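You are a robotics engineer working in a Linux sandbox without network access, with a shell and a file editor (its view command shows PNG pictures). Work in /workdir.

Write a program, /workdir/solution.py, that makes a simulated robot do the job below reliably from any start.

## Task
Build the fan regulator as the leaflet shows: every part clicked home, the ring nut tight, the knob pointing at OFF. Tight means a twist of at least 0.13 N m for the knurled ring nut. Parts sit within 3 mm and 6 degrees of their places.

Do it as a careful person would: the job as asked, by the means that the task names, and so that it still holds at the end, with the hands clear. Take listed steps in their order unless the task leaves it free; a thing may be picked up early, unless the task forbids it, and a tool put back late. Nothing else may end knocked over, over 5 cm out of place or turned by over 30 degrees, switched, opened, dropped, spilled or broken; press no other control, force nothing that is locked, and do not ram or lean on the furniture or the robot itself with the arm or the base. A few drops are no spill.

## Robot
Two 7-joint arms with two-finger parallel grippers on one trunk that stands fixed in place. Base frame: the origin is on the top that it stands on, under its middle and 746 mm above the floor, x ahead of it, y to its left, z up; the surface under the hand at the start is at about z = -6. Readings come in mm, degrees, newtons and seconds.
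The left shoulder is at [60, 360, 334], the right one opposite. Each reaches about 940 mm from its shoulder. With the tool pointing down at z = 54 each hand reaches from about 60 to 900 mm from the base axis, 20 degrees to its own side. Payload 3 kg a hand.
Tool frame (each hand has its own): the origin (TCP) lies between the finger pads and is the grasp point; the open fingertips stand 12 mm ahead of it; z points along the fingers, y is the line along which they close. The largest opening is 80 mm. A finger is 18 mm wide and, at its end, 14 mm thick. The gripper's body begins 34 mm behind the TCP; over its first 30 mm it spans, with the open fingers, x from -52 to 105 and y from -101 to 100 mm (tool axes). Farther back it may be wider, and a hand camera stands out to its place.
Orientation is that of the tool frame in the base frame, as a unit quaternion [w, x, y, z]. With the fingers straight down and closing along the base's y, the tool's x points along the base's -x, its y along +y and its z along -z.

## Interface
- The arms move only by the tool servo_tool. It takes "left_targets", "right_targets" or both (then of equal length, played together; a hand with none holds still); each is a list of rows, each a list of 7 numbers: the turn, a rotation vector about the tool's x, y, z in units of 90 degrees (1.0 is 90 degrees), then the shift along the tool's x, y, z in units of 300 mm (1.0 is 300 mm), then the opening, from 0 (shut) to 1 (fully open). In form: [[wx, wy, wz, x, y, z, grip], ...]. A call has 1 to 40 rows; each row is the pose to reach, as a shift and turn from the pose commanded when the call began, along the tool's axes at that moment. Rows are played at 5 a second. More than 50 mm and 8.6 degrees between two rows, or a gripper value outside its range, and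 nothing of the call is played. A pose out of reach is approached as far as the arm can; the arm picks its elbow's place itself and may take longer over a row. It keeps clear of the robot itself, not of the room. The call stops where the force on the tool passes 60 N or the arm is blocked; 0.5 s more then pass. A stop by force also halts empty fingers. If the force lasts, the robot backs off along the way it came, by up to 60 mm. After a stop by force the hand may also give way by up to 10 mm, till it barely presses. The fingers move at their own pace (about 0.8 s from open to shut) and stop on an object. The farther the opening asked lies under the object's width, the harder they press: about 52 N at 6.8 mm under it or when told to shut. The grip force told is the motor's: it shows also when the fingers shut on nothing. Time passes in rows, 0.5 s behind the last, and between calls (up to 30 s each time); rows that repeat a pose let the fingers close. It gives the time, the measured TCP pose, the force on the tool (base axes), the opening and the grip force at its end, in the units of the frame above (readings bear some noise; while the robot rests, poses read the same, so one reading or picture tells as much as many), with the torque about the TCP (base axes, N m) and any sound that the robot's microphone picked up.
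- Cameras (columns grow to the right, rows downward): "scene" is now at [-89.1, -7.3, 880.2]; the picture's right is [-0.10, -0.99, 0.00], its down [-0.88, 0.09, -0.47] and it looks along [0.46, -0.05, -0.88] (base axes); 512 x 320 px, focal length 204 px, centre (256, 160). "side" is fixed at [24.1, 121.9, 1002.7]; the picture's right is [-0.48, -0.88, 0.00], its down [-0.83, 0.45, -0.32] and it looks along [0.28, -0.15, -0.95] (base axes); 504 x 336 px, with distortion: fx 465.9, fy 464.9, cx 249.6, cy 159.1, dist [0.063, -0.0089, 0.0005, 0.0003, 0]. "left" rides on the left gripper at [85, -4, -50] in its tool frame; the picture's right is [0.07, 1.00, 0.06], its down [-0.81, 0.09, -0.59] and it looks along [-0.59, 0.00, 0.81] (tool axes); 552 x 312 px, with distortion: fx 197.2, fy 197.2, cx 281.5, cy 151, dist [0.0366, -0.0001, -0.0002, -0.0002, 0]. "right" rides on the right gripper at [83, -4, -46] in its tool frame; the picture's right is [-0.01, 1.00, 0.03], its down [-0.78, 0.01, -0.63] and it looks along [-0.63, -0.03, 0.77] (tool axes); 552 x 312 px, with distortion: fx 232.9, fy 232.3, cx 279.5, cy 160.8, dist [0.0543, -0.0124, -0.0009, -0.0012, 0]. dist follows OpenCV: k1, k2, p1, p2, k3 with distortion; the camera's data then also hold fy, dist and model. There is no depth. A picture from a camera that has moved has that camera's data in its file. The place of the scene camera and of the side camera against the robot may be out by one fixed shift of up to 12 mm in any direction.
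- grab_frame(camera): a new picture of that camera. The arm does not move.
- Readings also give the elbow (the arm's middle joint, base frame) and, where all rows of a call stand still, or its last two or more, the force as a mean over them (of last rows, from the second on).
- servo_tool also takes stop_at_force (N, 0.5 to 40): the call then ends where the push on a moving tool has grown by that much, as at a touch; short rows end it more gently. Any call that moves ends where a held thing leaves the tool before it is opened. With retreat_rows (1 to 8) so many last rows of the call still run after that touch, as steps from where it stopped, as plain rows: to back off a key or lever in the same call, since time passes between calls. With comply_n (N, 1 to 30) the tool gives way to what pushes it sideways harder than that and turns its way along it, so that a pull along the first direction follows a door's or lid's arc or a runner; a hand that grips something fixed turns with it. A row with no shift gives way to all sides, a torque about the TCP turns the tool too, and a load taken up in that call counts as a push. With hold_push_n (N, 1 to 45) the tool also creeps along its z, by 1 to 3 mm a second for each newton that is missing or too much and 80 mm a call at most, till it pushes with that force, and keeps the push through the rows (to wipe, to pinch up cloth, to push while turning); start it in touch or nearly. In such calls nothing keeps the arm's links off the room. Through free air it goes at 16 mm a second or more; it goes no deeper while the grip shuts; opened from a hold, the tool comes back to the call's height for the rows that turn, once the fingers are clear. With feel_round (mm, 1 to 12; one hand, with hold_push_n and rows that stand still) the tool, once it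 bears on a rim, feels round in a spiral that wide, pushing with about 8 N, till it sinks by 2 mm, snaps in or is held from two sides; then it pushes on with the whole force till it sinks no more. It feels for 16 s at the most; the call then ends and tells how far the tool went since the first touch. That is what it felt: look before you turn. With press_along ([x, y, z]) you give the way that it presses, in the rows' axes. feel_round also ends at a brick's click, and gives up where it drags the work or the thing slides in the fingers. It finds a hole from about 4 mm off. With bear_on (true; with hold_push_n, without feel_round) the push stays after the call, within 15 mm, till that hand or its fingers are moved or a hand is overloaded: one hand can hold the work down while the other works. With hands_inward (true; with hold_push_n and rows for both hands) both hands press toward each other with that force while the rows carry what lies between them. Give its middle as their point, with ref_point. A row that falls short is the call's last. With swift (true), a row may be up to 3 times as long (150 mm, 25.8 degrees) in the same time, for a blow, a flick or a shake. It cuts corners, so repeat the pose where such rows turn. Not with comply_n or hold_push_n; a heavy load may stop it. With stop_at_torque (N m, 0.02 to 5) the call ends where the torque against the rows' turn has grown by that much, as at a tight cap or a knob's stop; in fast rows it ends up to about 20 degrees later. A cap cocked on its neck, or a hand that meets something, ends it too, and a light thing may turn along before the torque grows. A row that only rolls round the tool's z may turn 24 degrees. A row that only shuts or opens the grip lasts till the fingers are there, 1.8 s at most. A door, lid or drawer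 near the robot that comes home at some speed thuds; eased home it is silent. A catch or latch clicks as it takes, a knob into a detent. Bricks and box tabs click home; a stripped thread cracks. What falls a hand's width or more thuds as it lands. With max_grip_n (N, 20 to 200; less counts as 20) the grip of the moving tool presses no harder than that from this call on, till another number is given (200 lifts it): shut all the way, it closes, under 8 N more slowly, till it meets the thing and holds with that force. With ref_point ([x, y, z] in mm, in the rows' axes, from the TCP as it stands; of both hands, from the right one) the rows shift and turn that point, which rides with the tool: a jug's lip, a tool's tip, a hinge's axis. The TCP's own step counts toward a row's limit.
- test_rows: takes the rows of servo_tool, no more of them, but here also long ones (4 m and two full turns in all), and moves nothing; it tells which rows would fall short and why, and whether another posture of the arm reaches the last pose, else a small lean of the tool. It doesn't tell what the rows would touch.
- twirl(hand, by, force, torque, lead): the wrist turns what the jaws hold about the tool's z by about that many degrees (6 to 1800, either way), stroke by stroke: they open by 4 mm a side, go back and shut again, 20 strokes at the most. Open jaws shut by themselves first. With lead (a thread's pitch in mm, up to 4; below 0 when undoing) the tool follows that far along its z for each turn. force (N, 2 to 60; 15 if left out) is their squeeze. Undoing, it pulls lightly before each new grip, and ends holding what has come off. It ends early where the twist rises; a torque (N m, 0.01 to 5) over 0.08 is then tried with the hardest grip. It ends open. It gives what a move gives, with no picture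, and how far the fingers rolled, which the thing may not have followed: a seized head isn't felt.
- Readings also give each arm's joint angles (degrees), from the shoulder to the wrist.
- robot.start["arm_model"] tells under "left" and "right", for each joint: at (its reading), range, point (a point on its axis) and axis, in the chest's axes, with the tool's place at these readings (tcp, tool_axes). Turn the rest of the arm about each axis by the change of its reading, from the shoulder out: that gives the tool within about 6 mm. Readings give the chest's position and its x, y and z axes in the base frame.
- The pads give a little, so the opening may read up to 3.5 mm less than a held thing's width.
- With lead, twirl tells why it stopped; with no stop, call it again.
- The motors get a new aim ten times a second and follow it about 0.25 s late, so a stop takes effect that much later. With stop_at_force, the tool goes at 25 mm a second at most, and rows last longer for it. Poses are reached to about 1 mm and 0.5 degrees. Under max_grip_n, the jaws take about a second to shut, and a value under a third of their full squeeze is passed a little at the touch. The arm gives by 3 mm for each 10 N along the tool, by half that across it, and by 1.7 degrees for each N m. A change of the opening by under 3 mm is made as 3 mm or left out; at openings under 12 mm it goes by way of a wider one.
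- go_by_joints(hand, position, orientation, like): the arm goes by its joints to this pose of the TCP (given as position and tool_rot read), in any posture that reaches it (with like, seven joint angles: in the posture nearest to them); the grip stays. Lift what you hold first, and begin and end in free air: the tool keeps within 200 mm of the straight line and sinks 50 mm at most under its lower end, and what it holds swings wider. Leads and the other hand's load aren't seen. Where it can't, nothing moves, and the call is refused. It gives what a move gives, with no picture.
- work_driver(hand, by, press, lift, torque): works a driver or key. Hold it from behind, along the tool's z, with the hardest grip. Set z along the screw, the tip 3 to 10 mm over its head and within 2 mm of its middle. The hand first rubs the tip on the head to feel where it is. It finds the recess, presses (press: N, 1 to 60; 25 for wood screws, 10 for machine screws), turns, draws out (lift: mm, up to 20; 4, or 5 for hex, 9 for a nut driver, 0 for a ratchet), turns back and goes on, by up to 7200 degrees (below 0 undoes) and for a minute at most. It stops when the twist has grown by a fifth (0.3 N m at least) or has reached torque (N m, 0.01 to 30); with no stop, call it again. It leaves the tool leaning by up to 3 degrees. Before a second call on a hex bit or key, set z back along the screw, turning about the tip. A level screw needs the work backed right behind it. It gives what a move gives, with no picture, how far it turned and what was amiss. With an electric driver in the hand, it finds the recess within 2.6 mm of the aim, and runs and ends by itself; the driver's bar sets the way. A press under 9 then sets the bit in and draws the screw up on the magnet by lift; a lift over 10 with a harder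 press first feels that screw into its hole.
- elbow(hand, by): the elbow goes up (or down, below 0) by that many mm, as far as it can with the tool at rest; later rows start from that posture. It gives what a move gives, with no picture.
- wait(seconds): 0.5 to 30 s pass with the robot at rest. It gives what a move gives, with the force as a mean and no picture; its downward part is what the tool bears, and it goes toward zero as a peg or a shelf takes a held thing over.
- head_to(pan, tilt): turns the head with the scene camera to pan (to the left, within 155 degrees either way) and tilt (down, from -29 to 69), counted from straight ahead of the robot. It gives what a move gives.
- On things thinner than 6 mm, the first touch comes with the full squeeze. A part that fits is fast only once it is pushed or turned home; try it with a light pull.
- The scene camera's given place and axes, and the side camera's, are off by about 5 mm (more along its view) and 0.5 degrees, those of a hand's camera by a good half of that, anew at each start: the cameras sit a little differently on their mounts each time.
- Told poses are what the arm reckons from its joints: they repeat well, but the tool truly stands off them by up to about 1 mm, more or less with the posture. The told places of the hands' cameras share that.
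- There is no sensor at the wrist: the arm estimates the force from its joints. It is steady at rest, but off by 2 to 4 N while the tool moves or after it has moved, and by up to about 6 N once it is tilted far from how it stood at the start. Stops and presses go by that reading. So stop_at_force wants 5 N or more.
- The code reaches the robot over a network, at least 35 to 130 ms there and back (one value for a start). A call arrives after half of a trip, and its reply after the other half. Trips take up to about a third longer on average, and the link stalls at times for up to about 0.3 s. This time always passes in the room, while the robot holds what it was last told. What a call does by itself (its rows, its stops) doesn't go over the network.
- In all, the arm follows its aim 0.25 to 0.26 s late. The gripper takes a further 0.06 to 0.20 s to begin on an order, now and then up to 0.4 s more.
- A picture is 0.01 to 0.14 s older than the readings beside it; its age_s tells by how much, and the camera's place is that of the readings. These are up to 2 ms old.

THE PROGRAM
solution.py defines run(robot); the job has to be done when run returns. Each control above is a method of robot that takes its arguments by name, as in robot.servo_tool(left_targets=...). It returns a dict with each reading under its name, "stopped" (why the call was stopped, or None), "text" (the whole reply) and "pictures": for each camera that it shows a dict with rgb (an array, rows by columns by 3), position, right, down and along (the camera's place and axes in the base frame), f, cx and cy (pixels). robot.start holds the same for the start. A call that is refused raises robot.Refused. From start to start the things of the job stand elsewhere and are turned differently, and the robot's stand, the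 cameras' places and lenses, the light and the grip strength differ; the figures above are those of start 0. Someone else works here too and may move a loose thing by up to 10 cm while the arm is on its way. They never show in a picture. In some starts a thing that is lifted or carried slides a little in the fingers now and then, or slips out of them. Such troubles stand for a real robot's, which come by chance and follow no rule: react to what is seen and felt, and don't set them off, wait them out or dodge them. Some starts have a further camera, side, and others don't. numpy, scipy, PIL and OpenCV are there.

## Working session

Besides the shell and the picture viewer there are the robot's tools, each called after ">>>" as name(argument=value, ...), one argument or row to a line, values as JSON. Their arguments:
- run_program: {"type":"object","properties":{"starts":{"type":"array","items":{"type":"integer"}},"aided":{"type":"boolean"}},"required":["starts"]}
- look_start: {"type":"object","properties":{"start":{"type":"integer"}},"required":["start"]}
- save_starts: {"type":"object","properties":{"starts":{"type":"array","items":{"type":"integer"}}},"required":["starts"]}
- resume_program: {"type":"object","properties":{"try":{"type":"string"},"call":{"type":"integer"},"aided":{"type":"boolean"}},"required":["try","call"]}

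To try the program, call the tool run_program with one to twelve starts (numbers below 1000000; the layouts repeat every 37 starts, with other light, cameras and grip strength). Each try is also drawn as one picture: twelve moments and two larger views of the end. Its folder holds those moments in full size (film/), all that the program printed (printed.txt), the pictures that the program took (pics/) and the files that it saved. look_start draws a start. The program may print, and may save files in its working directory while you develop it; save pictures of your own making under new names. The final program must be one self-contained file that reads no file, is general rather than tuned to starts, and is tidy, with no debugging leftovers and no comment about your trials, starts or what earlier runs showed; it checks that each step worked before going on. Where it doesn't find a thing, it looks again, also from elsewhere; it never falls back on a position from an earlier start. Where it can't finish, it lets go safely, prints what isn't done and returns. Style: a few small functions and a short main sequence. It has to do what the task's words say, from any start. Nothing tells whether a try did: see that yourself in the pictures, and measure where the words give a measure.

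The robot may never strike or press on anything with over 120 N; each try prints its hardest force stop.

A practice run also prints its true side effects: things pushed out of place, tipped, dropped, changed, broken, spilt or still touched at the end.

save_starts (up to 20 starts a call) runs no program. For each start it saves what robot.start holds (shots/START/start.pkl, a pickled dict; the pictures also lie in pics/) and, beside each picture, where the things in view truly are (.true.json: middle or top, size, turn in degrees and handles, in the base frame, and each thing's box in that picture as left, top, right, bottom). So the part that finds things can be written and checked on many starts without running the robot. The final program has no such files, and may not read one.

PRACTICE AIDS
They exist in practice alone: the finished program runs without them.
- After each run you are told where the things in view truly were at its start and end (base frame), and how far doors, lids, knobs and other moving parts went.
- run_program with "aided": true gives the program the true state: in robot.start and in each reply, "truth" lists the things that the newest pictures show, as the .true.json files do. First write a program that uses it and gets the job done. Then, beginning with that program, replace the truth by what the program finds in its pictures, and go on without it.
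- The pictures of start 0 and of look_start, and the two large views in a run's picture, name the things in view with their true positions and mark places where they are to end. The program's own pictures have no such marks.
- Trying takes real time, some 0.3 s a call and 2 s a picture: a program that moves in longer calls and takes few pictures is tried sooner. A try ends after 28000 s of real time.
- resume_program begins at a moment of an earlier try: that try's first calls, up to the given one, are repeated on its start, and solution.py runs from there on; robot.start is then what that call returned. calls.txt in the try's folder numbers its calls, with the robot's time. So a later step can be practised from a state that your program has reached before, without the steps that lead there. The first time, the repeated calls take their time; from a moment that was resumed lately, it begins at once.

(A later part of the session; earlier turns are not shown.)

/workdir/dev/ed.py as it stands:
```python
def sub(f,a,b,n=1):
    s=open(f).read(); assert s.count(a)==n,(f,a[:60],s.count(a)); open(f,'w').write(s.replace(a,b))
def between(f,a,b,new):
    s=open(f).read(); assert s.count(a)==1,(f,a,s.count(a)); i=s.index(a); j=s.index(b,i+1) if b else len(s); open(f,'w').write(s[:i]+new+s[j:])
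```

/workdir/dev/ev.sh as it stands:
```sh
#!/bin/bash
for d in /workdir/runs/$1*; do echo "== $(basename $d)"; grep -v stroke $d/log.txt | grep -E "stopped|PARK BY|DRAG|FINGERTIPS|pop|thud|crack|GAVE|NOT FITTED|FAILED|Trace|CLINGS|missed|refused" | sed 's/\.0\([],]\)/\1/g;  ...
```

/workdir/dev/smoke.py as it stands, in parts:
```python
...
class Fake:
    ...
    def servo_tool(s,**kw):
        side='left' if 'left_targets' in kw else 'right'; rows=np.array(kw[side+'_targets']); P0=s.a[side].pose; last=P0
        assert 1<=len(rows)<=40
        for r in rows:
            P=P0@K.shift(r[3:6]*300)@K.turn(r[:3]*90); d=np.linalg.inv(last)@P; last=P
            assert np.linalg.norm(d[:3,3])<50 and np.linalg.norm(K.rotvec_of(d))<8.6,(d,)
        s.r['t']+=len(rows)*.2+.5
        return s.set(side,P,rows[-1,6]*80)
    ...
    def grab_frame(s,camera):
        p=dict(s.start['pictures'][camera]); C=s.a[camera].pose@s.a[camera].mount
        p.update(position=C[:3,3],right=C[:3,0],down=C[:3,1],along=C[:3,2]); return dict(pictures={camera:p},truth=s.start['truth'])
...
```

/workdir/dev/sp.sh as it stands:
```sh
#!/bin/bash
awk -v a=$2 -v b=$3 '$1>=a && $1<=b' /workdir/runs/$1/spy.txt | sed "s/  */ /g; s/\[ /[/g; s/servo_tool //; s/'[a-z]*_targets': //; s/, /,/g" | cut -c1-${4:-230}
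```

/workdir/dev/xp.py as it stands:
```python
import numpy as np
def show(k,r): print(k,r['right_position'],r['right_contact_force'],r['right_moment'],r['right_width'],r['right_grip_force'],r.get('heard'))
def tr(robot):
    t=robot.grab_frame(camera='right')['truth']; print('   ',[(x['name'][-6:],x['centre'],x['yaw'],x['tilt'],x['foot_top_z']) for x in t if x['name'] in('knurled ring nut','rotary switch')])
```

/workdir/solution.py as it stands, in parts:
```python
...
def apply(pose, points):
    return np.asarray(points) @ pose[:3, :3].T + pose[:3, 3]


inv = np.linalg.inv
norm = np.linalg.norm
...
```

>>> run_program(
  starts=[6,1033,1037,1039,1026,2000,2001,2002,2003,2005,2007,2009],
)

```text
start 6: the program ran to its end; ended at 1711 s after 1015 calls; force stops 0; side effects: none; picture: runs/067_start6/film.png
truly, at the start (base frame, mm): dial plate middle [362.0, -90.0, 19.0], turned -165.0 degrees; circuit board middle [347.0, 386.0, 20.0], turned -72.0 degrees; rotary switch middle [238.0, 340.0, 18.0], turned 46.0 degrees; large capacitor middle [351.0, 501.0, 11.0], turned 39.0 degrees; medium capacitor middle [373.0, 270.0, 10.0], turned 173.0 degrees; small capacitor middle [378.0, 303.0, 9.0], turned -112.0 degrees; ceramic resistor middle [192.0, 11.0, 10.0], turned 173.0 degrees; regulator cover middle [361.0, 60.0, 22.0], turned 4.0 degrees; knurled ring nut middle [177.0, -98.0, -2.0], turned -88.0 degrees; regulator knob middle [149.0, 36.0, 3.0], turned 165.0 degrees; fan regulator leaflet middle [557.0, 176.0, 127.0], turned -91.0 degrees; regulator base middle [309.0, 181.0, 15.0], turned -89.0 degrees
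truly, at the end (base frame, mm): dial plate middle [310.0, 182.0, 44.0], turned -91.0 degrees; circuit board middle [310.0, 183.0, 20.0], turned -89.0 degrees; rotary switch middle [310.0, 183.0, 43.0], turned -88.0 degrees; large capacitor middle [310.0, 208.0, 28.0], turned -89.0 degrees; medium capacitor middle [309.0, 225.0, 27.0], turned -90.0 degrees; small capacitor middle [310.0, 160.0, 26.0], turned -89.0 degrees; ceramic resistor middle [311.0, 148.0, 26.0], turned -89.0 degrees; regulator cover middle [310.0, 183.0, 29.0], turned -89.0 degrees; knurled ring nut middle [310.0, 183.0, 50.0], turned 80.0 degrees; regulator knob middle [310.0, 183.0, 63.0], turned -87.0 degrees

start 1033: the program ran to its end; ended at 1646 s after 1005 calls; force stops 0; side effects: none; picture: runs/067_start1033/film.png
truly, at the start (base frame, mm): dial plate middle [402.0, -171.0, 24.0], turned -180.0 degrees; circuit board middle [419.0, 306.0, 25.0], turned -94.0 degrees; rotary switch middle [278.0, 149.0, 23.0], turned -62.0 degrees; large capacitor middle [454.0, 389.0, 16.0], turned -17.0 degrees; medium capacitor middle [337.0, 241.0, 15.0], turned -20.0 degrees; small capacitor middle [309.0, 342.0, 14.0], turned -118.0 degrees; ceramic resistor middle [201.0, 16.0, 4.0], turned -120.0 degrees; terminal block middle [445.0, -215.0, 15.0], turned -110.0 degrees; regulator cover middle [310.0, -97.0, 27.0], turned 165.0 degrees; knurled ring nut middle [247.0, -178.0, 14.0], turned 74.0 degrees; regulator knob middle [264.0, 57.0, 19.0], turned -174.0 degrees; fan regulator leaflet middle [613.0, 34.0, 132.0], turned -94.0 degrees; regulator base middle [370.0, 103.0, 20.0], turned -93.0 degrees; regulator kit board middle [360.0, 103.0, 11.0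], turned -93.0 degrees; yellow link lead middle [395.0, 636.0, 1.0]
truly, at the end (base frame, mm): dial plate middle [371.0, 102.0, 49.0], turned -93.0 degrees; circuit board middle [371.0, 102.0, 25.0], turned -93.0 degrees; rotary switch middle [370.0, 102.0, 48.0], turned 86.0 degrees; large capacitor middle [372.0, 127.0, 33.0], turned -93.0 degrees; medium capacitor middle [373.0, 144.0, 32.0], turned 87.0 degrees; small capacitor middle [369.0, 80.0, 31.0], turned 88.0 degrees; ceramic resistor middle [369.0, 68.0, 31.0], turned -93.0 degrees; terminal block middle [368.0, 55.0, 31.0], turned 87.0 degrees; regulator cover middle [371.0, 102.0, 34.0], turned -93.0 degrees; knurled ring nut middle [370.0, 102.0, 55.0], turned 125.0 degrees; regulator knob middle [370.0, 102.0, 68.0], turned -93.0 degrees
Looking again: the part did not come up with the hand.

start 1037: the program ran to its end; ended at 1885 s after 1111 calls; force stops 0; side effects: none; picture: runs/067_start1037/film.png
truly, at the start (base frame, mm): dial plate middle [440.0, -347.0, 22.0], turned -172.0 degrees; circuit board middle [367.0, 117.0, 23.0], turned -84.0 degrees; rotary switch middle [184.0, 208.0, 21.0], turned -165.0 degrees; large capacitor middle [230.0, 46.0, 15.0], turned -132.0 degrees; medium capacitor middle [364.0, 19.0, 14.0], turned -154.0 degrees; small capacitor middle [406.0, -34.0, 13.0], turned 18.0 degrees; ceramic resistor middle [243.0, -81.0, 13.0], turned -38.0 degrees; terminal block middle [246.0, -211.0, 14.0], turned -170.0 degrees; regulator cover middle [471.0, -205.0, 25.0], turned 74.0 degrees; knurled ring nut middle [301.0, -372.0, 12.0], turned 68.0 degrees; regulator knob middle [302.0, -244.0, 17.0], turned -66.0 degrees; fan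 regulator leaflet middle [612.0, -84.0, 130.0], turned -84.0 degrees; regulator base middle [358.0, -90.0, 18.0], turned -83.0 degrees; regulator kit board middle [348.0, -91.0, 9.0], turned -83.0 degrees; yellow link plug middle [258.0, -578.0, 2.0], turned 79.0 degrees; yellow link lead middle [331.0, -615.0, 0.0]
truly, at the end (base frame, mm): dial plate middle [358.0, -90.0, 48.0], turned -83.0 degrees; circuit board middle [358.0, -90.0, 23.0], turned -83.0 degrees; rotary switch middle [358.0, -90.0, 46.0], turned 97.0 degrees; large capacitor middle [355.0, -64.0, 31.0], turned -83.0 degrees; medium capacitor middle [353.0, -47.0, 30.0], turned 97.0 degrees; small capacitor middle [361.0, -112.0, 29.0], turned -82.0 degrees; ceramic resistor middle [362.0, -124.0, 30.0], turned -83.0 degrees; terminal block middle [364.0, -137.0, 30.0], turned -83.0 degrees; regulator cover middle [358.0, -90.0, 33.0], turned -83.0 degrees; knurled ring nut middle [358.0, -90.0, 54.0], turned 116.0 degrees; regulator knob middle [358.0, -90.0, 67.0], turned -84.0 degrees
Looking again: the part did not come up with the hand.
Looking again: the part did not come up with the hand.

start 1039: the program ran to its end; ended at 1855 s after 1115 calls; force stops 0; side effects: none; picture: runs/067_start1039/film.png
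truly, at the start (base frame, mm): dial plate middle [369.0, -245.0, 20.0], turned 9.0 degrees; circuit board middle [407.0, 241.0, 21.0], turned -96.0 degrees; rotary switch middle [268.0, 202.0, 19.0], turned -10.0 degrees; large capacitor middle [242.0, 366.0, 7.0], turned 174.0 degrees; medium capacitor middle [499.0, 211.0, 0.0], turned -159.0 degrees; small capacitor middle [350.0, 276.0, 10.0], turned 64.0 degrees; ceramic resistor middle [413.0, -288.0, 11.0], turned 89.0 degrees; terminal block middle [196.0, 24.0, 0.0], turned 25.0 degrees; regulator cover middle [446.0, -89.0, 23.0], turned -77.0 degrees; knurled ring nut middle [221.0, -271.0, 10.0], turned -21.0 degrees; regulator knob middle [192.0, -125.0, 10.0], turned 111.0 degrees; fan regulator leaflet middle [615.0, 12.0, 127.0], turned -97.0 degrees; regulator base middle [352.0, 38.0, 16.0], turned -96.0 degrees; regulator kit board middle [342.0, 39.0, 7.0], turned -96.0 degrees; yellow link plug middle [230.0, -470.0, 0.0], turned 38.0 degrees
truly, at the end (base frame, mm): dial plate middle [354.0, 38.0, 46.0], turned -92.0 degrees; circuit board middle [354.0, 37.0, 21.0], turned -96.0 degrees; rotary switch middle [354.0, 37.0, 45.0], turned 84.0 degrees; large capacitor middle [356.0, 63.0, 29.0], turned 84.0 degrees; medium capacitor middle [358.0, 80.0, 28.0], turned 84.0 degrees; small capacitor middle [351.0, 14.0, 27.0], turned 83.0 degrees; ceramic resistor middle [350.0, 2.0, 28.0], turned 84.0 degrees; terminal block middle [349.0, -11.0, 28.0], turned 84.0 degrees; regulator cover middle [353.0, 37.0, 31.0], turned -96.0 degrees; knurled ring nut middle [354.0, 37.0, 52.0], turned 68.0 degrees; regulator knob middle [354.0, 37.0, 66.0], turned -95.0 degrees
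Looking again: the hand holds 0 mm instead of 11 mm.

start 1026: the program ran to its end; ended at 1995 s after 1250 calls; force stops 1, the hardest at 63 N; side effects: none; picture: runs/067_start1026/film.png
truly, at the start (base frame, mm): dial plate middle [409.0, -103.0, 21.0], turned -158.0 degrees; circuit board middle [384.0, 363.0, 22.0], turned -85.0 degrees; rotary switch middle [264.0, 519.0, 9.0], turned 92.0 degrees; large capacitor middle [248.0, 417.0, 13.0], turned 7.0 degrees; medium capacitor middle [285.0, 380.0, 12.0], turned 160.0 degrees; small capacitor middle [329.0, 253.0, 11.0], turned 179.0 degrees; ceramic resistor middle [237.0, 2.0, 12.0], turned -155.0 degrees; terminal block middle [250.0, 167.0, 12.0], turned -47.0 degrees; regulator cover middle [374.0, -4.0, 24.0], turned 80.0 degrees; knurled ring nut middle [278.0, -124.0, 11.0], turned -154.0 degrees; regulator knob middle [193.0, 120.0, 5.0], turned -11.0 degrees; fan regulator leaflet middle [599.0, 198.0, 129.0], turned -91.0 degrees; regulator base middle [354.0, 162.0, 17.0], turned -88.0 degrees; regulator kit board middle [345.0, 162.0, 8.0], turned -88.0 degrees; yellow link lead middle [267.0, 686.0, -2.0]; yellow link plug middle [177.0, 645.0, 1.0], turned 95.0 degrees
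truly, at the end (base frame, mm): dial plate middle [356.0, 163.0, 46.0], turned -88.0 degrees; circuit board middle [355.0, 163.0, 22.0], turned -88.0 degrees; rotary switch middle [355.0, 163.0, 45.0], turned -89.0 degrees; large capacitor middle [354.0, 188.0, 30.0], turned -88.0 degrees; medium capacitor middle [354.0, 205.0, 29.0], turned -88.0 degrees; small capacitor middle [356.0, 140.0, 28.0], turned -88.0 degrees; ceramic resistor middle [357.0, 129.0, 29.0], turned 92.0 degrees; terminal block middle [357.0, 116.0, 29.0], turned 92.0 degrees; regulator cover middle [355.0, 163.0, 32.0], turned -88.0 degrees; knurled ring nut middle [355.0, 163.0, 52.0], turned -31.0 degrees; regulator knob middle [355.0, 163.0, 66.0], turned -88.0 degrees
Looking again: the part slipped out.
Looking again: the part slipped out.

start 2000: the program ran to its end; ended at 1648 s after 994 calls; force stops 0; side effects: none; picture: runs/067_start2000/film.png
truly, at the start (base frame, mm): dial plate middle [401.0, -207.0, 21.0], turned -174.0 degrees; circuit board middle [368.0, 279.0, 22.0], turned -85.0 degrees; rotary switch middle [303.0, 334.0, 20.0], turned 99.0 degrees; large capacitor middle [265.0, 149.0, 13.0], turned 51.0 degrees; medium capacitor middle [234.0, -181.0, 12.0], turned -172.0 degrees; small capacitor middle [462.0, 282.0, 0.0], turned -47.0 degrees; ceramic resistor middle [474.0, -159.0, 0.0], turned 179.0 degrees; terminal block middle [358.0, 182.0, 12.0], turned 67.0 degrees; regulator cover middle [349.0, -91.0, 24.0], turned -75.0 degrees; knurled ring nut middle [250.0, -262.0, 11.0], turned -122.0 degrees; regulator knob middle [254.0, 43.0, 16.0], turned 131.0 degrees; fan regulator leaflet middle [600.0, 127.0, 128.0],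 turned -90.0 degrees; regulator base middle [341.0, 70.0, 17.0], turned -88.0 degrees; regulator kit board middle [331.0, 69.0, 7.0], turned -88.0 degrees; yellow link lead middle [281.0, -473.0, -2.0]
truly, at the end (base frame, mm): dial plate middle [341.0, 74.0, 47.0], turned -87.0 degrees; circuit board middle [341.0, 74.0, 22.0], turned -88.0 degrees; rotary switch middle [341.0, 74.0, 46.0], turned -87.0 degrees; large capacitor middle [340.0, 100.0, 30.0], turned -88.0 degrees; medium capacitor middle [339.0, 118.0, 29.0], turned -87.0 degrees; small capacitor middle [342.0, 51.0, 29.0], turned 92.0 degrees; ceramic resistor middle [342.0, 39.0, 29.0], turned 92.0 degrees; terminal block middle [343.0, 26.0, 29.0], turned -87.0 degrees; regulator cover middle [341.0, 74.0, 32.0], turned -88.0 degrees; knurled ring nut middle [341.0, 74.0, 53.0], turned 124.0 degrees; regulator knob middle [341.0, 74.0, 67.0], turned -86.0 degrees
Looking again: the hand met something on its way down.

start 2001: the program ran to its end; ended at 1746 s after 1063 calls; force stops 0; side effects: none; picture: runs/067_start2001/film.png
truly, at the start (base frame, mm): dial plate middle [369.0, -245.0, 20.0], turned 9.0 degrees; circuit board middle [407.0, 241.0, 21.0], turned -96.0 degrees; rotary switch middle [268.0, 202.0, 19.0], turned -10.0 degrees; large capacitor middle [246.0, 367.0, 8.0], turned 174.0 degrees; medium capacitor middle [498.0, 212.0, 0.0], turned -48.0 degrees; small capacitor middle [350.0, 276.0, 10.0], turned 64.0 degrees; ceramic resistor middle [413.0, -288.0, 11.0], turned 89.0 degrees; terminal block middle [196.0, 24.0, 0.0], turned 25.0 degrees; regulator cover middle [446.0, -89.0, 23.0], turned -77.0 degrees; knurled ring nut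 middle [221.0, -271.0, 10.0], turned -21.0 degrees; regulator knob middle [193.0, -124.0, 10.0], turned 115.0 degrees; fan regulator leaflet middle [615.0, 12.0, 127.0], turned -97.0 degrees; regulator base middle [352.0, 38.0, 16.0], turned -96.0 degrees; regulator kit board middle [342.0, 39.0, 7.0], turned -96.0 degrees
truly, at the end (base frame, mm): dial plate middle [352.0, 37.0, 46.0], turned -97.0 degrees; circuit board middle [352.0, 37.0, 21.0], turned -97.0 degrees; rotary switch middle [352.0, 37.0, 45.0], turned 83.0 degrees; large capacitor middle [355.0, 63.0, 30.0], turned -97.0 degrees; medium capacitor middle [357.0, 81.0, 29.0], turned -97.0 degrees; small capacitor middle [349.0, 14.0, 28.0], turned 82.0 degrees; ceramic resistor middle [348.0, 2.0, 28.0], turned 83.0 degrees; terminal block middle [346.0, -11.0, 28.0], turned 83.0 degrees; regulator cover middle [352.0, 37.0, 31.0], turned -97.0 degrees; knurled ring nut middle [352.0, 37.0, 52.0], turned 109.0 degrees; regulator knob middle [352.0, 37.0, 67.0], turned -96.0 degrees
Looking again: the part did not come up with the hand.

start 2002: the program ran to its end; ended at 2269 s after 1349 calls; force stops 1, the hardest at 63 N; side effects: none; picture: runs/067_start2002/film.png
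truly, at the start (base frame, mm): dial plate middle [330.0, -228.0, 18.0], turned 159.0 degrees; circuit board middle [411.0, 231.0, 19.0], turned 98.0 degrees; rotary switch middle [272.0, 229.0, 17.0], turned 121.0 degrees; large capacitor middle [379.0, 344.0, 11.0], turned -56.0 degrees; medium capacitor middle [325.0, 236.0, 10.0], turned -47.0 degrees; small capacitor middle [275.0, 63.0, 9.0], turned -19.0 degrees; ceramic resistor middle [156.0, -119.0, -2.0], turned 120.0 degrees; terminal block middle [181.0, 118.0, -2.0], turned -47.0 degrees; regulator cover middle [355.0, -124.0, 21.0], turned 66.0 degrees; knurled ring nut middle [177.0, -321.0, -3.0], turned 21.0 degrees; regulator knob middle [182.0, 3.0, 2.0], turned -88.0 degrees; fan regulator leaflet middle [567.0, -41.0, 126.0], turned -98.0 degrees; regulator base middle [333.0, 40.0, 14.0], turned -101.0 degrees; regulator kit board middle [324.0, 42.0, 5.0], turned -101.0 degrees; yellow link plug middle [164.0, -424.0, -2.0], turned 61.0 degrees
truly, at the end (base frame, mm): dial plate middle [334.0, 41.0, 43.0], turned -100.0 degrees; circuit board middle [334.0, 41.0, 19.0], turned -101.0 degrees; rotary switch middle [334.0, 41.0, 42.0], turned 78.0 degrees; large capacitor middle [339.0, 66.0, 27.0], turned -101.0 degrees; medium capacitor middle [342.0, 82.0, 26.0], turned -103.0 degrees; small capacitor middle [330.0, 19.0, 25.0], turned -103.0 degrees; ceramic resistor middle [327.0, 7.0, 26.0], turned -101.0 degrees; terminal block middle [325.0, -5.0, 26.0], turned 79.0 degrees; regulator cover middle [334.0, 41.0, 29.0], turned -101.0 degrees; knurled ring nut middle [334.0, 41.0, 49.0], turned -142.0 degrees; regulator knob middle [334.0, 41.0, 63.0], turned -103.0 degrees
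Looking again: the hand met something on its way down.
Looking again: no way to take the ring nut was found.
Looking again: the hand met something on its way down.
Looking again: no way to take the ring nut was found.
Looking again: the hand holds 0 mm instead of 22 mm.

start 2003: the program ran to its end; ended at 1506 s after 874 calls; force stops 0; side effects: none; picture: runs/067_start2003/film.png
truly, at the start (base frame, mm): dial plate middle [361.0, -286.0, 20.0], turned 155.0 degrees; circuit board middle [424.0, 197.0, 20.0], turned 53.0 degrees; rotary switch middle [390.0, 297.0, 19.0], turned -36.0 degrees; large capacitor middle [457.0, 287.0, 12.0], turned 127.0 degrees; medium capacitor middle [286.0, 34.0, 11.0], turned 106.0 degrees; small capacitor middle [473.0, 73.0, 10.0], turned 63.0 degrees; ceramic resistor middle [338.0, -334.0, 10.0], turned -121.0 degrees; terminal block middle [435.0, -10.0, 11.0], turned -134.0 degrees; regulator cover middle [368.0, -146.0, 23.0], turned 4.0 degrees; knurled ring nut middle [243.0, -227.0, 9.0], turned -22.0 degrees; regulator knob middle [184.0, -81.0, 3.0], turned -75.0 degrees; fan regulator leaflet middle [594.0, -31.0, 126.0], turned -95.0 degrees; regulator base middle [358.0, -5.0, 16.0], turned -98.0 degrees; regulator kit board middle [348.0, -3.0, 6.0], turned -98.0 degrees
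truly, at the end (base frame, mm): dial plate middle [358.0, -5.0, 46.0], turned -99.0 degrees; circuit board middle [358.0, -5.0, 21.0], turned -99.0 degrees; rotary switch middle [358.0, -5.0, 45.0], turned -99.0 degrees; large capacitor middle [362.0, 22.0, 29.0], turned 81.0 degrees; medium capacitor middle [365.0, 39.0, 28.0], turned 81.0 degrees; small capacitor middle [354.0, -28.0, 27.0], turned 81.0 degrees; ceramic resistor middle [352.0, -40.0, 28.0], turned -99.0 degrees; terminal block middle [350.0, -53.0, 28.0], turned 82.0 degrees; regulator cover middle [358.0, -5.0, 31.0], turned -99.0 degrees; knurled ring nut middle [358.0, -5.0, 52.0], turned 61.0 degrees; regulator knob middle [358.0, -5.0, 67.0], turned -99.0 degrees

start 2005: the program ran to its end; ended at 1827 s after 1102 calls; force stops 0; side effects: none; picture: runs/067_start2005/film.png
truly, at the start (base frame, mm): dial plate middle [400.0, -202.0, 20.0], turned 156.0 degrees; circuit board middle [426.0, 257.0, 21.0], turned -88.0 degrees; rotary switch middle [298.0, 304.0, 19.0], turned -173.0 degrees; large capacitor middle [295.0, 362.0, 12.0], turned -15.0 degrees; medium capacitor middle [350.0, 202.0, 11.0], turned -107.0 degrees; small capacitor middle [253.0, 89.0, 10.0], turned 178.0 degrees; ceramic resistor middle [272.0, 27.0, 11.0], turned 8.0 degrees; terminal block middle [335.0, 157.0, 11.0], turned -174.0 degrees; regulator cover middle [455.0, -52.0, 23.0], turned -56.0 degrees; knurled ring nut middle [227.0, -261.0, 6.0], turned -18.0 degrees; regulator knob middle [238.0, -152.0, 15.0], turned 0.0 degrees; fan regulator leaflet middle [610.0, 2.0, 128.0], turned -92.0 degrees; regulator base middle [371.0, 60.0, 16.0], turned -94.0 degrees;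 regulator kit board middle [362.0, 61.0, 7.0], turned -94.0 degrees
truly, at the end (base frame, mm): dial plate middle [372.0, 60.0, 45.0], turned -92.0 degrees; circuit board middle [372.0, 60.0, 21.0], turned -94.0 degrees; rotary switch middle [372.0, 60.0, 44.0], turned 86.0 degrees; large capacitor middle [374.0, 85.0, 29.0], turned 86.0 degrees; medium capacitor middle [375.0, 101.0, 28.0], turned 86.0 degrees; small capacitor middle [371.0, 37.0, 27.0], turned 86.0 degrees; ceramic resistor middle [370.0, 26.0, 27.0], turned -94.0 degrees; terminal block middle [369.0, 13.0, 27.0], turned 86.0 degrees; regulator cover middle [372.0, 60.0, 30.0], turned -94.0 degrees; knurled ring nut middle [372.0, 60.0, 51.0], turned 170.0 degrees; regulator knob middle [372.0, 60.0, 64.0], turned -96.0 degrees
Looking again: the part did not come up with the hand.

start 2007: the program ran to its end; ended at 2033 s after 1207 calls; force stops 0; side effects: none; picture: runs/067_start2007/film.png
truly, at the start (base frame, mm): dial plate middle [388.0, -193.0, 20.0], turned -148.0 degrees; circuit board middle [413.0, 289.0, 21.0], turned 93.0 degrees; rotary switch middle [280.0, 339.0, 19.0], turned -106.0 degrees; large capacitor middle [436.0, 375.0, 12.0], turned -75.0 degrees; medium capacitor middle [291.0, -230.0, 11.0], turned -105.0 degrees; small capacitor middle [371.0, 206.0, 10.0], turned 142.0 degrees; ceramic resistor middle [359.0, -273.0, -1.0], turned 145.0 degrees; terminal block middle [304.0, 228.0, 11.0], turned 118.0 degrees; regulator cover middle [434.0, -42.0, 23.0], turned -92.0 degrees; knurled ring nut middle [252.0, -175.0, 10.0], turned 173.0 degrees; regulator knob middle [255.0, 36.0, 15.0], turned 41.0 degrees; fan regulator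 leaflet middle [582.0, 28.0, 127.0], turned -94.0 degrees; regulator base middle [361.0, 89.0, 16.0], turned -94.0 degrees; regulator kit board middle [351.0, 90.0, 6.0], turned -94.0 degrees
truly, at the end (base frame, mm): dial plate middle [361.0, 89.0, 46.0], turned -94.0 degrees; circuit board middle [362.0, 89.0, 21.0], turned -94.0 degrees; rotary switch middle [362.0, 89.0, 44.0], turned 86.0 degrees; large capacitor middle [364.0, 115.0, 29.0], turned -93.0 degrees; medium capacitor middle [365.0, 132.0, 28.0], turned -94.0 degrees; small capacitor middle [360.0, 66.0, 27.0], turned 86.0 degrees; ceramic resistor middle [359.0, 54.0, 27.0], turned -94.0 degrees; terminal block middle [358.0, 41.0, 27.0], turned -94.0 degrees; regulator cover middle [362.0, 89.0, 31.0], turned -94.0 degrees; knurled ring nut middle [362.0, 89.0, 52.0], turned 95.0 degrees; regulator knob middle [362.0, 89.0, 66.0], turned -94.0 degrees
Looking again: the hand met something on its way down.
Looking again: the cover does not go into its seat.

start 2009: the program ran to its end; ended at 2180 s after 1271 calls; force stops 1, the hardest at 60 N; side effects: none; picture: runs/067_start2009/film.png
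truly, at the start (base frame, mm): dial plate middle [363.0, -270.0, 23.0], turned 167.0 degrees; circuit board middle [414.0, 219.0, 24.0], turned 72.0 degrees; rotary switch middle [429.0, 316.0, 22.0], turned -64.0 degrees; large capacitor middle [267.0, -1.0, 15.0], turned -88.0 degrees; medium capacitor middle [318.0, 197.0, 14.0], turned -100.0 degrees; small capacitor middle [276.0, -290.0, 14.0], turned 31.0 degrees; ceramic resistor middle [446.0, -306.0, 2.0], turned -35.0 degrees; terminal block middle [441.0, 12.0, 14.0], turned -56.0 degrees; regulator cover middle [361.0, -135.0, 27.0], turned -86.0 degrees; knurled ring nut middle [190.0, -234.0, 13.0], turned -44.0 degrees; regulator knob middle [226.0, -115.0, 18.0], turned -152.0 degrees; fan regulator leaflet middle [590.0, -24.0, 130.0], turned -100.0 degrees; regulator base middle [347.0, 16.0, 19.0], turned -98.0 degrees; regulator kit board middle [338.0, 17.0, 10.0], turned -98.0 degrees
truly, at the end (base frame, mm): dial plate middle [349.0, 15.0, 50.0], turned -98.0 degrees; circuit board middle [348.0, 15.0, 24.0], turned -98.0 degrees; rotary switch middle [348.0, 15.0, 49.0], turned -98.0 degrees; large capacitor middle [352.0, 42.0, 33.0], turned -98.0 degrees; medium capacitor middle [355.0, 59.0, 32.0], turned 82.0 degrees; small capacitor middle [345.0, -8.0, 31.0], turned 82.0 degrees; ceramic resistor middle [344.0, -20.0, 31.0], turned -98.0 degrees; terminal block middle [342.0, -34.0, 31.0], turned -97.0 degrees; regulator cover middle [348.0, 15.0, 35.0], turned -98.0 degrees; knurled ring nut middle [348.0, 15.0, 56.0], turned -150.0 degrees; regulator knob middle [348.0, 15.0, 70.0], turned -97.0 degrees
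Looking again: the part slipped out.
Looking again: the part slipped out.
Looking again: the part slipped out.
```

```bash
cd /workdir/dev; ./ev.sh 067 16; for d in /workdir/runs/067_*; do echo "== $(basename $d) $(grep -E 'stroke' $d/log.txt | grep -n -m1 pop | cut -c1-100)"; done
```

```text
== 067_start1026
 stopped stopped in row 8 (left hand): the held thing left the tool[299.3 293.5 115. ] [30.1 -1.1 -33.6 161. 33.7 62.1 -7.9]
 FAILED the part slipped out t727 call 454
 stopped stopped in row 14 (right hand): the held thing left the tool[356.4 162.8 94.3] [41.4 30.8 19. 115.8 -16.5 35.6 -110.9]
 FAILED the part slipped out t1428 call 926
 twirl 22.0 t rose to the torque asked for [0.06 -0.23 -0.41] [-0.1 -0.3 -1.2] -27.7 pop snap 166 None
 twirl 22.0 t rose to the torque asked for [0.16 -0.63 0.29] [-0.8 0. -0.7] -26.1 pop snap 167 None
 inspect 168 q0.73/0.72 [-0.1 0. 0.5] [-0.2 0.5 -1.2] pop snap @[354.7 161.8 52.2] tilt 1
 FINGERTIPS rotary switch
 FINGERTIPS dial plate
== 067_start1033
 FAILED the part did not come up with the hand t223 call 138
 twirl 1.0 t rose to the torque asked for [0.11 0.36 -0.25] [0. -0.7 0.7] 8.0 pop snap pop snap 149 None
 twirl 2.0 t rose to the torque asked for [-0.09 0.06 -0.15] [-0.7 -1. 0.5] 7.5 pop snap pop snap 150 None
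 inspect 151 q0.63/0.63 [-0. 0.1 0.8] [0.1 0.1 2.1] pop snap pop snap @[369.6 102.3 55. ] tilt 0
 FINGERTIPS rotary switch
 FINGERTIPS dial plate
== 067_start1037
 FAILED the part did not come up with the hand t414 call 246
 FAILED the part did not come up with the hand t1313 call 807
== 067_start1039
 FAILED the hand holds 0 mm instead of 11 mm t599 call 380
 stopped stopped in row 4 (left hand): the arm was blocked (arm near the other arm)[216.7 -283. 109.8] [54.4 38.9 24.4 100.5 -21.4 45.2 -31.2]
 travel missed left [228.28 -301.5 87.93] [216.7 -283. 109.8] [54.4 38.9 24.4 100.5 -21.4 45.2 -31.2] stopped in row 4 (left hand): the arm was blocked (arm near the othe
== 067_start2000
 lower stopped [-0.41 -0.58 29.88] [0.4 -0.2 0.5] stopped in row 5 (left hand): the force on the tool changed by as much as was asked's line, as far along as the tool got
 FAILED the hand met something on its way down t387 call 232
== 067_start2001
 FAILED the part did not come up with the hand t859 call 547
 stopped stopped in row 6 (left hand): the arm was blocked (arm near the other arm)[238. -294.6 168. ] [44.3 58.4 50.6 68.6 -37.6 90.6 -84.9]
 travel missed left [229.28 -300.9 91.11] [238. -294.6 168. ] [44.3 58.4 50.6 68.6 -37.6 90.6 -84.9] stopped in row 6 (left hand): the arm was blocked (arm near the other
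== 067_start2002
 lower stopped [0.37 0.41 38.19] [-1.7 -0.2 0. ] None 127
 FAILED the hand met something on its way down t1231 call 738
 FAILED no way to take the ring nut was found t1313 call 809
 lower stopped [0.29 0.4 38.49] [0.9 -0.6 -0.4] None 156
 FAILED the hand met something on its way down t1445 call 876
 FAILED no way to take the ring nut was found t1492 call 944
 FAILED the hand holds 0 mm instead of 22 mm t1679 call 1023
 twirl 80.0 [0.24 -0.27 -0.42] [-2. -0.7 -1.2] -4.5 pop snap 214 None
 twirl 1.0 t rose to the torque asked for [0.54 0.63 -0.32] [-1.7 0.5 -2.3] 11.2 pop snap 216 None
 twirl 2.0 t rose to the torque asked for [0.64 0.03 0.08] [-0.8 0.1 -1.8] 11.1 pop snap 217 None
 inspect 218 q0.89/0.88 [-0. -0.1 0.3] [-0.4 0.2 -0.1] pop snap @[334.2 39.6 47.9] tilt 0
 FINGERTIPS rotary switch
 FINGERTIPS dial plate
== 067_start2003
== 067_start2005
 FAILED the part did not come up with the hand t538 call 328
== 067_start2007
 lower stopped [-0.84 0.43 23.51] [0.4 -2.7 1.8] stopped in row 4 (right hand): the held thing left the tool76
 FAILED the hand met something on its way down t806 call 459
 FAILED the cover does not go into its seat t1330 call 844
== 067_start2009
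 stopped stopped in row 23 (left hand): the held thing left the tool[401.7 134.7 119.7] [-6. 20. 24.8 132.8 30.5 67.7 28.1]
 FAILED the part slipped out t552 call 333
 stopped stopped in row 6 (left hand): the held thing left the tool[312.7 7.6 97.8] [48.3 9. 5.6 150. -3.4 21. -58.2]
 FAILED the part slipped out t1074 call 645
 stopped stopped in row 6 (right hand): the held thing left the tool[284.1 -26.5 94.3] [39.8 6.1 15.2 155.8 -5.4 18.4 -57.7]
 FAILED the part slipped out t1225 call 737
== 067_start6
 twirl 80.0 [-0.26 0.18 -0.79] [-0.5 0.9 1. ] -3.1 pop snap 137 None
 twirl 12.0 t rose to the torque asked for [-0.56 -0.32 -0.09] [-0.9 0.9 0.1] -8.6 pop snap pop 139 None
 twirl 12.0 t rose to the torque asked for [0.24 0.38 -0.19] [-0.4 0.8 0.3] -7.7 pop snap pop 140 None
 inspect 141 q0.62/0.62 [0. -0.1 2.2] [0.4 0.1 1.6] pop snap pop @[309.2 182. 50.4] tilt 0
 FINGERTIPS rotary switch
 FINGERTIPS dial plate
== 067_start1026 8:  stroke  [-0.34 -0.13 -1.23] [ 0.4 -0.7  0.7] 19.6 [101.3 -41.4  42.9  32.6] pop 159 None
== 067_start1033 1:  stroke slow [ 0.21 -0.24  0.67] [-2.2  0.8  3. ] pop
== 067_start1037 
== 067_start1039 
== 067_start2000 
== 067_start2001 
== 067_start2002 2:  stroke  [ 0.24  0.13 -0.3 ] [ 1.5 -1.  -0.1] 20.8 [ 75.2 -17.2  16.1  48.9] pop 204 None
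== 067_start2003 
== 067_start2005 
== 067_start2007 
== 067_start2009 
== 067_start6 1:  stroke slow [0.14 0.08 1.33] [-1.8 -0.1  4.8] pop
```

```bash
cd /workdir/dev; ./sp.sh 060_start6 806 818 200; cat xp.py > x11.py; cat >> x11.py <<'E'
from scipy.spatial.transform import Rotation as Ro
class H:
    def __init__(s,robot): s.robot=robot; s.r=robot.start; s.g=0; s.heard=[]; s.roll=0
    def pose(s):
        w,x,y,z=s.r['right_tool_rot']; return np.array(s.r['right_position']),Ro.from_quat([x,y,z,w])
    def rows(s,rows,tag='',**k):
        s.r=s.robot.servo_tool(right_targets=[list(map(float,x))+[s.g/80] for x in rows],**k)
        if s.r.get('heard'): s.heard.append(tag+':'+s.r['heard'])
    def grip(s,g,**k): s.g=g; s.rows([[0]*6],'grip%d'%g,**k)
    def dz(s,d,tag='dz',**k):
        n=int(abs(d)/2.5)+1; s.rows([[0,0,0,0,0,-d*(j+1)/n/300] for j in range(n)],tag,**k)
    def to(s,p):
        for k in range(4):
            q,R=s.pose()
            if np.linalg.norm(p-q)>0.5: s.rows([[0,0,0,*((1 if np.linalg.norm(p-q)>3 else 0.65)*R.inv().apply(p-q)/300)]],'to')
    def turn(s,a,pre=0,lead=1.41,step=7.5,tag='turn'):
        n=int(abs(a)/step+.99); s.rows([[0,0,a*(j+1)/n/90,0,0,(pre+lead*a/360*(j+1)/n)/300] for j in range(n)],tag); s.roll+=a
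    def nut(s):
        t=s.robot.grab_frame(camera='right')['truth']; return [(x['centre'][2],x['yaw'],x['tilt'],x['foot_top_z']) for x in t if x['name'] in('knurled ring nut',)]
    @property
    def f(s): return s.r['right_contact_force']
def run(robot):
    h=H(robot); rng=np.random.default_rng(2); p0=np.array([308.5,181.9,68.2]); res={}
    for k in range(25):
        mode='ABCDE'[k%5]; h.heard=[]; off=np.r_[rng.uniform(-.8,.8,2),0]; info=[]
        h.grip(31); h.turn(-h.roll,lead=0) if h.roll else None
        if abs(h.r['right_joint angles'][2])>25: h.r=robot.elbow(hand='right',by=150)
        h.to(p0+off); info+=h.nut()
        if mode=='D':
            h.dz(9); h.grip(14); h.dz(-8,stop_at_force=5); info+=[h.r['right_position'][2],h.f]; h.turn(100,tag='top'); info+=[h.f]; h.dz(3); h.grip(31); info+=h.nut(); h.to(p0+off-[0,0,.4])
        h.grip(21.7 if mode=='E' else 0,max_grip_n=20); info+=[h.r['right_width'],h.r['right_grip_force']]
        if mode in 'BC': h.dz(-1.5 if mode=='B' else -4)
        if mode=='B': h.turn(40,step=1,tag='slow')
        h.turn(60 if mode=='B' else 100); info+=[h.f]+h.nut()
        res.setdefault(mode,[]).append(' '.join(h.heard)); print(k,mode,h.heard,info); popped=bool(h.heard); h.heard=[]
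        h.grip(0,max_grip_n=20); h.dz(-max(0.3*(12-h.f[2]),0.1)); h.dz(2)
        h.grip(31); h.to(p0+off-[0,0,.5]); h.turn(215-h.roll,lead=0); h.to(p0+off-[0,0,.5]); h.grip(0,max_grip_n=20); h.turn(-215,pre=1,tag='undo')
        if mode=='D': h.grip(31); h.turn(100,lead=0); h.to(p0+off); h.grip(0,max_grip_n=20); h.turn(-100,pre=1,tag='undo')
        h.dz(4,tag='lift'); print('     undone',h.heard,h.f,h.nut())
    print(res)
E
cp x11.py ../solution.py
```

```text
806 t1264 r {11} [310.5,183.6,73.0] [-1.2,0.7,-0.4] [-0.1,-0.19,-0.1] 31.8 0.0 [49,33,16,116,-16,33,-49] 
807 t1265 r {1,'stop_at_force': 8} [308.5,181.6,68.5] [-0.7,1.4,0.4] [-0.14,-0.08,-0.08] 31.8 0.0 [48,33,16,116,-16,33,-49] 
808 t1266 r {1,'max_grip_n': 20} [308.1,182.1,68.9] [-0.6,0.8,-0.4] [-0.14,-0.17,-0.24] 20.8 20.4 [49,33,16,116,-16,33,-49] 
809 t1267 r {1,'max_grip_n': 200} [308.1,182.1,68.9] [-0.8,0.8,-0.5] [-0.14,-0.16,-0.22] 31.8 0.1 [49,33,16,116,-16,33,-49] 
810 t1271 r {14} [308.1,181.3,68.6] [-1.1,1.2,0.3] [-0.16,-0.15,-0.25] 31.8 0.0 [33,38,32,115,-33,37,-128] 
811 t1272 elbow r {'by': 150} [308.0,181.5,68.9] [-1.0,0.6,-0.9] [-0.06,-0.29,-0.14] 31.8 0.0 [54,32,11,116,-11,32,-143] 
812 t1273 r {1,'stop_at_force': 8} [308.0,181.3,67.3] [-1.0,0.9,-0.5] [-0.1,-0.31,-0.12] 31.8 0.1 [54,32,11,116,-11,32,-142] 
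813 t1274 r {1} [308.6,182.8,68.6] [-1.3,0.7,-0.5] [-0.14,-0.33,-0.17] 31.8 0.0 [54,33,11,116,-11,32,-143] 
814 t1274 r {1} [308.2,181.7,68.4] [-1.0,1.0,-0.4] [-0.2,-0.21,-0.15] 31.8 0.0 [54,32,11,116,-11,32,-142] 
815 t1276 r {1,'max_grip_n': 20} [308.8,182.1,68.3] [-0.7,1.3,0.1] [-0.23,-0.28,-0.23] 20.8 20.3 [54,32,11,116,-11,32,-142] 
816 t1282 r {30} [308.2,182.4,67.1] [-3.1,-0.9,6.5] [-0.06,-0.33,-0.16] 20.8 20.2 [95,37,-29,115,30,35,40] {'heard': 'pop'}
818 t1284 r {1,'max_grip_n': 200} [308.1,182.5,67.1] [-2.0,0.2,0.3] [-0.04,-0.32,-0.13] 31.8 0.1 [95,37,-29,115,30,35,40] {'heard': 'snap'}
```

>>> resume_program(
  try="060_start6",
  call=815,
  aided=true,
)

```text
start 6: the program ran to its end; ended at 2099 s after 623 calls; force stops 0; side effects: fr nut is still touched; picture: runs/068_start6/film.png
truly, at the start (base frame, mm): dial plate middle [362.0, -90.0, 19.0], turned -165.0 degrees; circuit board middle [347.0, 386.0, 20.0], turned -72.0 degrees; rotary switch middle [238.0, 340.0, 18.0], turned 46.0 degrees; large capacitor middle [351.0, 501.0, 11.0], turned 39.0 degrees; medium capacitor middle [373.0, 270.0, 10.0], turned 173.0 degrees; small capacitor middle [378.0, 303.0, 9.0], turned -112.0 degrees; ceramic resistor middle [192.0, 11.0, 10.0], turned 173.0 degrees; regulator cover middle [361.0, 60.0, 22.0], turned 4.0 degrees; knurled ring nut middle [177.0, -98.0, -2.0], turned -88.0 degrees; regulator knob middle [149.0, 36.0, 3.0], turned 165.0 degrees; fan regulator leaflet middle [557.0, 176.0, 127.0], turned -91.0 degrees; regulator base middle [309.0, 181.0, 15.0], turned -89.0 degrees
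truly, at the end (base frame, mm): dial plate middle [308.0, 181.0, 44.0], turned -88.0 degrees; rotary switch middle [308.0, 181.0, 44.0], turned -89.0 degrees; regulator cover middle [309.0, 181.0, 29.0], turned -89.0 degrees; knurled ring nut middle [308.0, 180.0, 62.0], turned -103.0 degrees; regulator knob middle [149.0, 36.0, 3.0], turned 165.0 degrees; regulator base middle [309.0, 181.0, 15.0], turned -89.0 degrees; regulator kit board middle [300.0, 182.0, 6.0], turned -89.0 degrees; fan regulator leaflet middle [557.0, 176.0, 127.0], turned -91.0 degrees
5.0, 62.0]), 20.2, 20.0, [-1.6, 1.3, 0.2], (58.0, -151.0, 0, [55.0, 62.0])]
     undone [] [-1.3, 1.4, -0.7] [(62.0, 163.0, 0, [58.0, 65.0])]
14 E [] [(59.0, 163.0, 0, [55.0, 62.0]), 21.8, 0.2, [-1.1, 2.4, -0.1], (59.0, 97.0, 0, [55.0, 62.0])]
     undone ['dz:pop', 'grip31:snap', 'undo:pop'] [-1.3, 1.2, -0.4] [(62.0, 109.0, 0, [58.0, 65.0])]
15 A [] [(60.0, 106.0, 0, [56.0, 63.0]), 19.9, 20.2, [-1.4, 0.6, 0.0], (59.0, 6.0, 1, [56.0, 63.0])]
     undone ['undo:snap'] [-1.4, 1.5, -1.1] [(61.0, -138.0, 2, [57.0, 65.0])]
16 B ['turn:pop'] [(59.0, -131.0, 0, [55.0, 62.0]), 19.9, 19.8, [-2.0, 0.0, 5.2], (58.0, 133.0, 0, [55.0, 62.0])]
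     undone [] [-0.6, 0.9, 0.0] [(62.0, -12.0, 0, [58.0, 65.0])]
17 C ['dz:snap', 'turn:pop'] [(58.0, -13.0, 0, [55.0, 62.0]), 20.8, 20.0, [-0.7, 2.4, 6.8], (58.0, -113.0, 0, [55.0, 62.0])]
     undone ['undo:snap'] [-0.9, 0.6, -0.7] [(62.0, 102.0, 1, [58.0, 66.0])]
18 D [] [(59.0, 103.0, 0, [55.0, 62.0]), 74.2, [-1.1, 0.1, 2.2], [-0.6, 1.6, 0.6], (59.0, 82.0, 0, [55.0, 62.0]), 20.7, 19.9, [-0.2, 1.2, -0.5], (59.0, -18.0, 0, [56.0, 63.0])]
     undone [] [-1.4, 1.8, -0.8] [(62.0, -64.0, 0, [59.0, 66.0])]
19 E [] [(59.0, -64.0, 0, [55.0, 62.0]), 22.1, 0.6, [-0.9, 1.5, 0.6], (59.0, -107.0, 0, [55.0, 62.0])]
     undone ['undo:pop'] [-1.7, 3.0, -1.1] [(62.0, -103.0, 1, [58.0, 65.0])]
20 A [] [(60.0, -105.0, 0, [56.0, 63.0]), 21.0, 20.5, [-2.3, 1.1, -0.4], (59.0, 155.0, 1, [56.0, 63.0])]
     undone ['undo:snap'] [-1.1, 1.7, -1.1] [(62.0, 11.0, 0, [58.0, 65.0])]
21 B ['slow:pop'] [(59.0, 12.0, 0, [55.0, 62.0]), 19.5, 21.1, [-1.3, 3.1, 3.6], (58.0, -87.0, 0, [55.0, 62.0])]
     undone ['undo:snap'] [-0.6, 1.3, -0.3] [(62.0, 129.0, 0, [58.0, 65.0])]
22 C ['turn:pop'] [(59.0, 129.0, 0, [55.0, 62.0]), 20.7, 20.5, [1.2, -1.0, 8.4], (58.0, 30.0, 0, [55.0, 62.0])]
     undone ['undo:snap'] [-0.8, 1.1, 0.0] [(61.0, -115.0, 0, [58.0, 65.0])]
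23 D [] [(59.0, -116.0, 0, [55.0, 62.0]), 73.9, [-0.5, 1.5, 0.1], [0.1, 0.0, 0.0], (59.0, -137.0, 0, [55.0, 62.0]), 19.8, 19.8, [-1.5, 1.0, 0.1], (58.0, 124.0, 0, [55.0, 62.0])]
     undone [] [-1.3, 1.4, -0.4] [(62.0, 78.0, 0, [58.0, 65.0])]
24 E [] [(59.0, 77.0, 0, [55.0, 62.0]), 21.9, 0.9, [-1.5, 2.6, -0.3], (59.0, 42.0, 0, [55.0, 62.0])]
     undone ['lift:pop'] [-0.4, 1.2, -0.8] [(62.0, -103.0, 0, [58.0, 65.0])]
{'A': ['turn:pop', '', '', '', ''], 'B': ['', '', '', 'turn:pop', 'slow:pop'], 'C': ['', '', 'turn:pop', 'dz:snap turn:pop', 'turn:pop'], 'D': ['', '', '', '', ''], 'E': ['', '', '', '', '']}
```

```bash
cd /workdir/dev; sed 's/\.0\([]),]\)/\1/g' ../runs/068_start6/printed.txt | head -30
```

```text
0 A ['turn:pop'] [(59, 126, 0, [55, 62]), 20.8, 19.9, [-2.3, 0.2, 0.2], (58, 27, 0, [55, 62])]
     undone ['grip31:snap'] [-0.5, 1.5, -0.3] [(62, -119, 0, [58, 65])]
1 B [] [(58, -120, 0, [55, 62]), 19.5, 20, [-1.4, 0.3, 3.6], (58, 138, 0, [55, 62])]
     undone [] [-0.8, 1, -1.3] [(61, -7, 0, [58, 65])]
2 C [] [(58, -7, 0, [55, 62]), 20.8, 20.1, [-3.4, -2.6, 9.3], (58, -106, 0, [55, 62])]
     undone [] [-1.7, 1.4, 0] [(61, 108, 0, [58, 65])]
3 D [] [(58, 107, 0, [55, 62]), 73.8, [-0.5, 0.4, 1.2], [-1.4, 1, 0.5], (58, 81, 0, [55, 62]), 20.5, 20.6, [0.2, 0.4, 1.3], (58, -19, 0, [55, 62])]
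     undone [] [-1, 1.7, 0] [(62, -66, 0, [59, 66])]
4 E [] [(58, -66, 0, [55, 62]), 21.4, 0, [-1.1, 0.5, -0.4], (58, -147, 0, [55, 62])]
     undone [] [-1.6, 1.5, -1] [(62, 67, 0, [58, 65])]
5 A [] [(58, 66, 0, [55, 62]), 19.9, 20.8, [-0.6, 1.1, -0.3], (58, -37, 0, [55, 62])]
     undone [] [-0.7, 1, -0.5] [(62, 178, 0, [58, 65])]
6 B [] [(58, 179, 0, [55, 62]), 20.5, 20.5, [-0.9, 2, 3.6], (58, 80, 0, [55, 62])]
     undone [] [0.4, 1.2, -0.2] [(61, -65, 0, [57, 65])]
7 C [] [(58, -66, 0, [55, 62]), 20.2, 19.9, [-4, -1.3, 8.3], (58, -169, 0, [55, 62])]
     undone [] [-1.5, 1.6, -1] [(62, 47, 0, [58, 65])]
8 D [] [(58, 47, 0, [55, 62]), 74, [-1.9, 1.8, 0.7], [-0.9, 1.4, 0.4], (58, 32, 0, [55, 62]), 21, 19.6, [0, 1.4, 0.2], (58, -68, 0, [55, 62])]
     undone [] [0.1, 1.2, -0.5] [(61, -114, 0, [58, 65])]
9 E [] [(58, -114, 0, [55, 62]), 21.2, 0, [-1, 0.8, 1], (58, 154, 0, [55, 62])]
     undone [] [-1.5, 0.7, -0.5] [(61, 9, 0, [58, 65])]
10 A [] [(58, 10, 0, [55, 62]), 19.5, 20, [-0.9, 1.4, -1], (58, -89, 0, [55, 62])]
     undone [] [-0.7, 1.6, -0.2] [(62, 126, 0, [58, 65])]
11 B [] [(58, 126, 0, [55, 62]), 20.8, 20.6, [-0.3, -2.7, 3.5], (58, 26, 0, [55, 62])]
     undone [] [-0.9, 1.2, -1.7] [(61, -119, 0, [58, 65])]
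12 C ['turn:pop'] [(58, -145, 0, [55, 62]), 20.8, 20.6, [1, -0.7, 6.3], (58, 115, 0, [54, 62])]
     undone ['grip31:snap'] [-2.2, 1.4, -0.4] [(62, -30, 0, [58, 65])]
13 D [] [(58, -32, 0, [55, 62]), 73.9, [-1.7, 0.3, 1.3], [-0.6, 1.4, 0.9], (58, -51, 0, [55, 62]), 20.2, 20, [-1.6, 1.3, 0.2], (58, -151, 0, [55, 62])]
     undone [] [-1.3, 1.4, -0.7] [(62, 163, 0, [58, 65])]
14 E [] [(59, 163, 0, [55, 62]), 21.8, 0.2, [-1.1, 2.4, -0.1], (59, 97, 0, [55, 62])]
     undone ['dz:pop', 'grip31:snap', 'undo:pop'] [-1.3, 1.2, -0.4] [(62, 109, 0, [58, 65])]
```

```bash
cd /workdir/dev; sed '/^def run/,$d' x11.py > xh.py; python - <<'E'
from ed import *
sub('xh.py',"s.heard=[]; s.roll=0","s.heard=[]; s.roll=0; s.loose=False")
sub('xh.py',"s.heard.append(tag+':'+s.r['heard'])","s.heard.append(tag+':'+s.r['heard']); s.loose=s.r['heard'].endswith('pop')")
E
cat xh.py > x12.py; cat >> x12.py <<'E'
def run(robot):
    h=H(robot); rng=np.random.default_rng(3); p0=np.array([308.5,181.9,68.2]); res={}
    for k in range(36):
        mode='DCF'[k%3]; h.heard=[]; off=np.r_[rng.uniform(-.8,.8,2),0]; info=[]
        h.grip(31); h.turn(-h.roll,lead=0) if h.roll else None
        if abs(h.r['right_joint angles'][2])>25: h.r=robot.elbow(hand='right',by=150)
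        h.to(p0+off)
        if h.loose:
            h.dz(16); h.grip(0); h.dz(-8,stop_at_force=5); h.dz(-4); h.dz(8); h.grip(31); h.to(p0+off); info+=['mended',h.heard]; h.heard=[]
        info+=h.nut()
        if mode in 'DF':
            h.dz(9); h.grip(14); h.dz(-8,stop_at_force=5); h.dz(-2 if mode=='D' else -4); info+=[h.f]; h.turn(100,tag='top'); info+=[h.f]; h.dz(6); h.grip(31); info+=h.nut(); h.to(p0+off-[0,0,.4])
        h.grip(0,max_grip_n=20); h.dz(-4)
        h.turn(100); info+=[h.f]+h.nut()
        res.setdefault(mode,[]).append(' '.join(h.heard)); print(k,mode,h.heard,info); h.heard=[]
        h.dz(2)
        h.grip(31); h.to(p0+off-[0,0,.5]); h.turn(215-h.roll,lead=0); h.to(p0+off-[0,0,.5]); h.grip(0,max_grip_n=20); h.turn(-215,pre=1,tag='undo')
        if mode!='C': h.grip(31); h.turn(100,lead=0); h.to(p0+off); h.grip(0,max_grip_n=20); h.turn(-100,pre=1,tag='undo')
        h.dz(4,tag='lift')
        if h.heard: print('     undone',h.heard,h.f,h.nut())
    print(res)
E
cp x12.py ../solution.py
```

```text
(no output)
```

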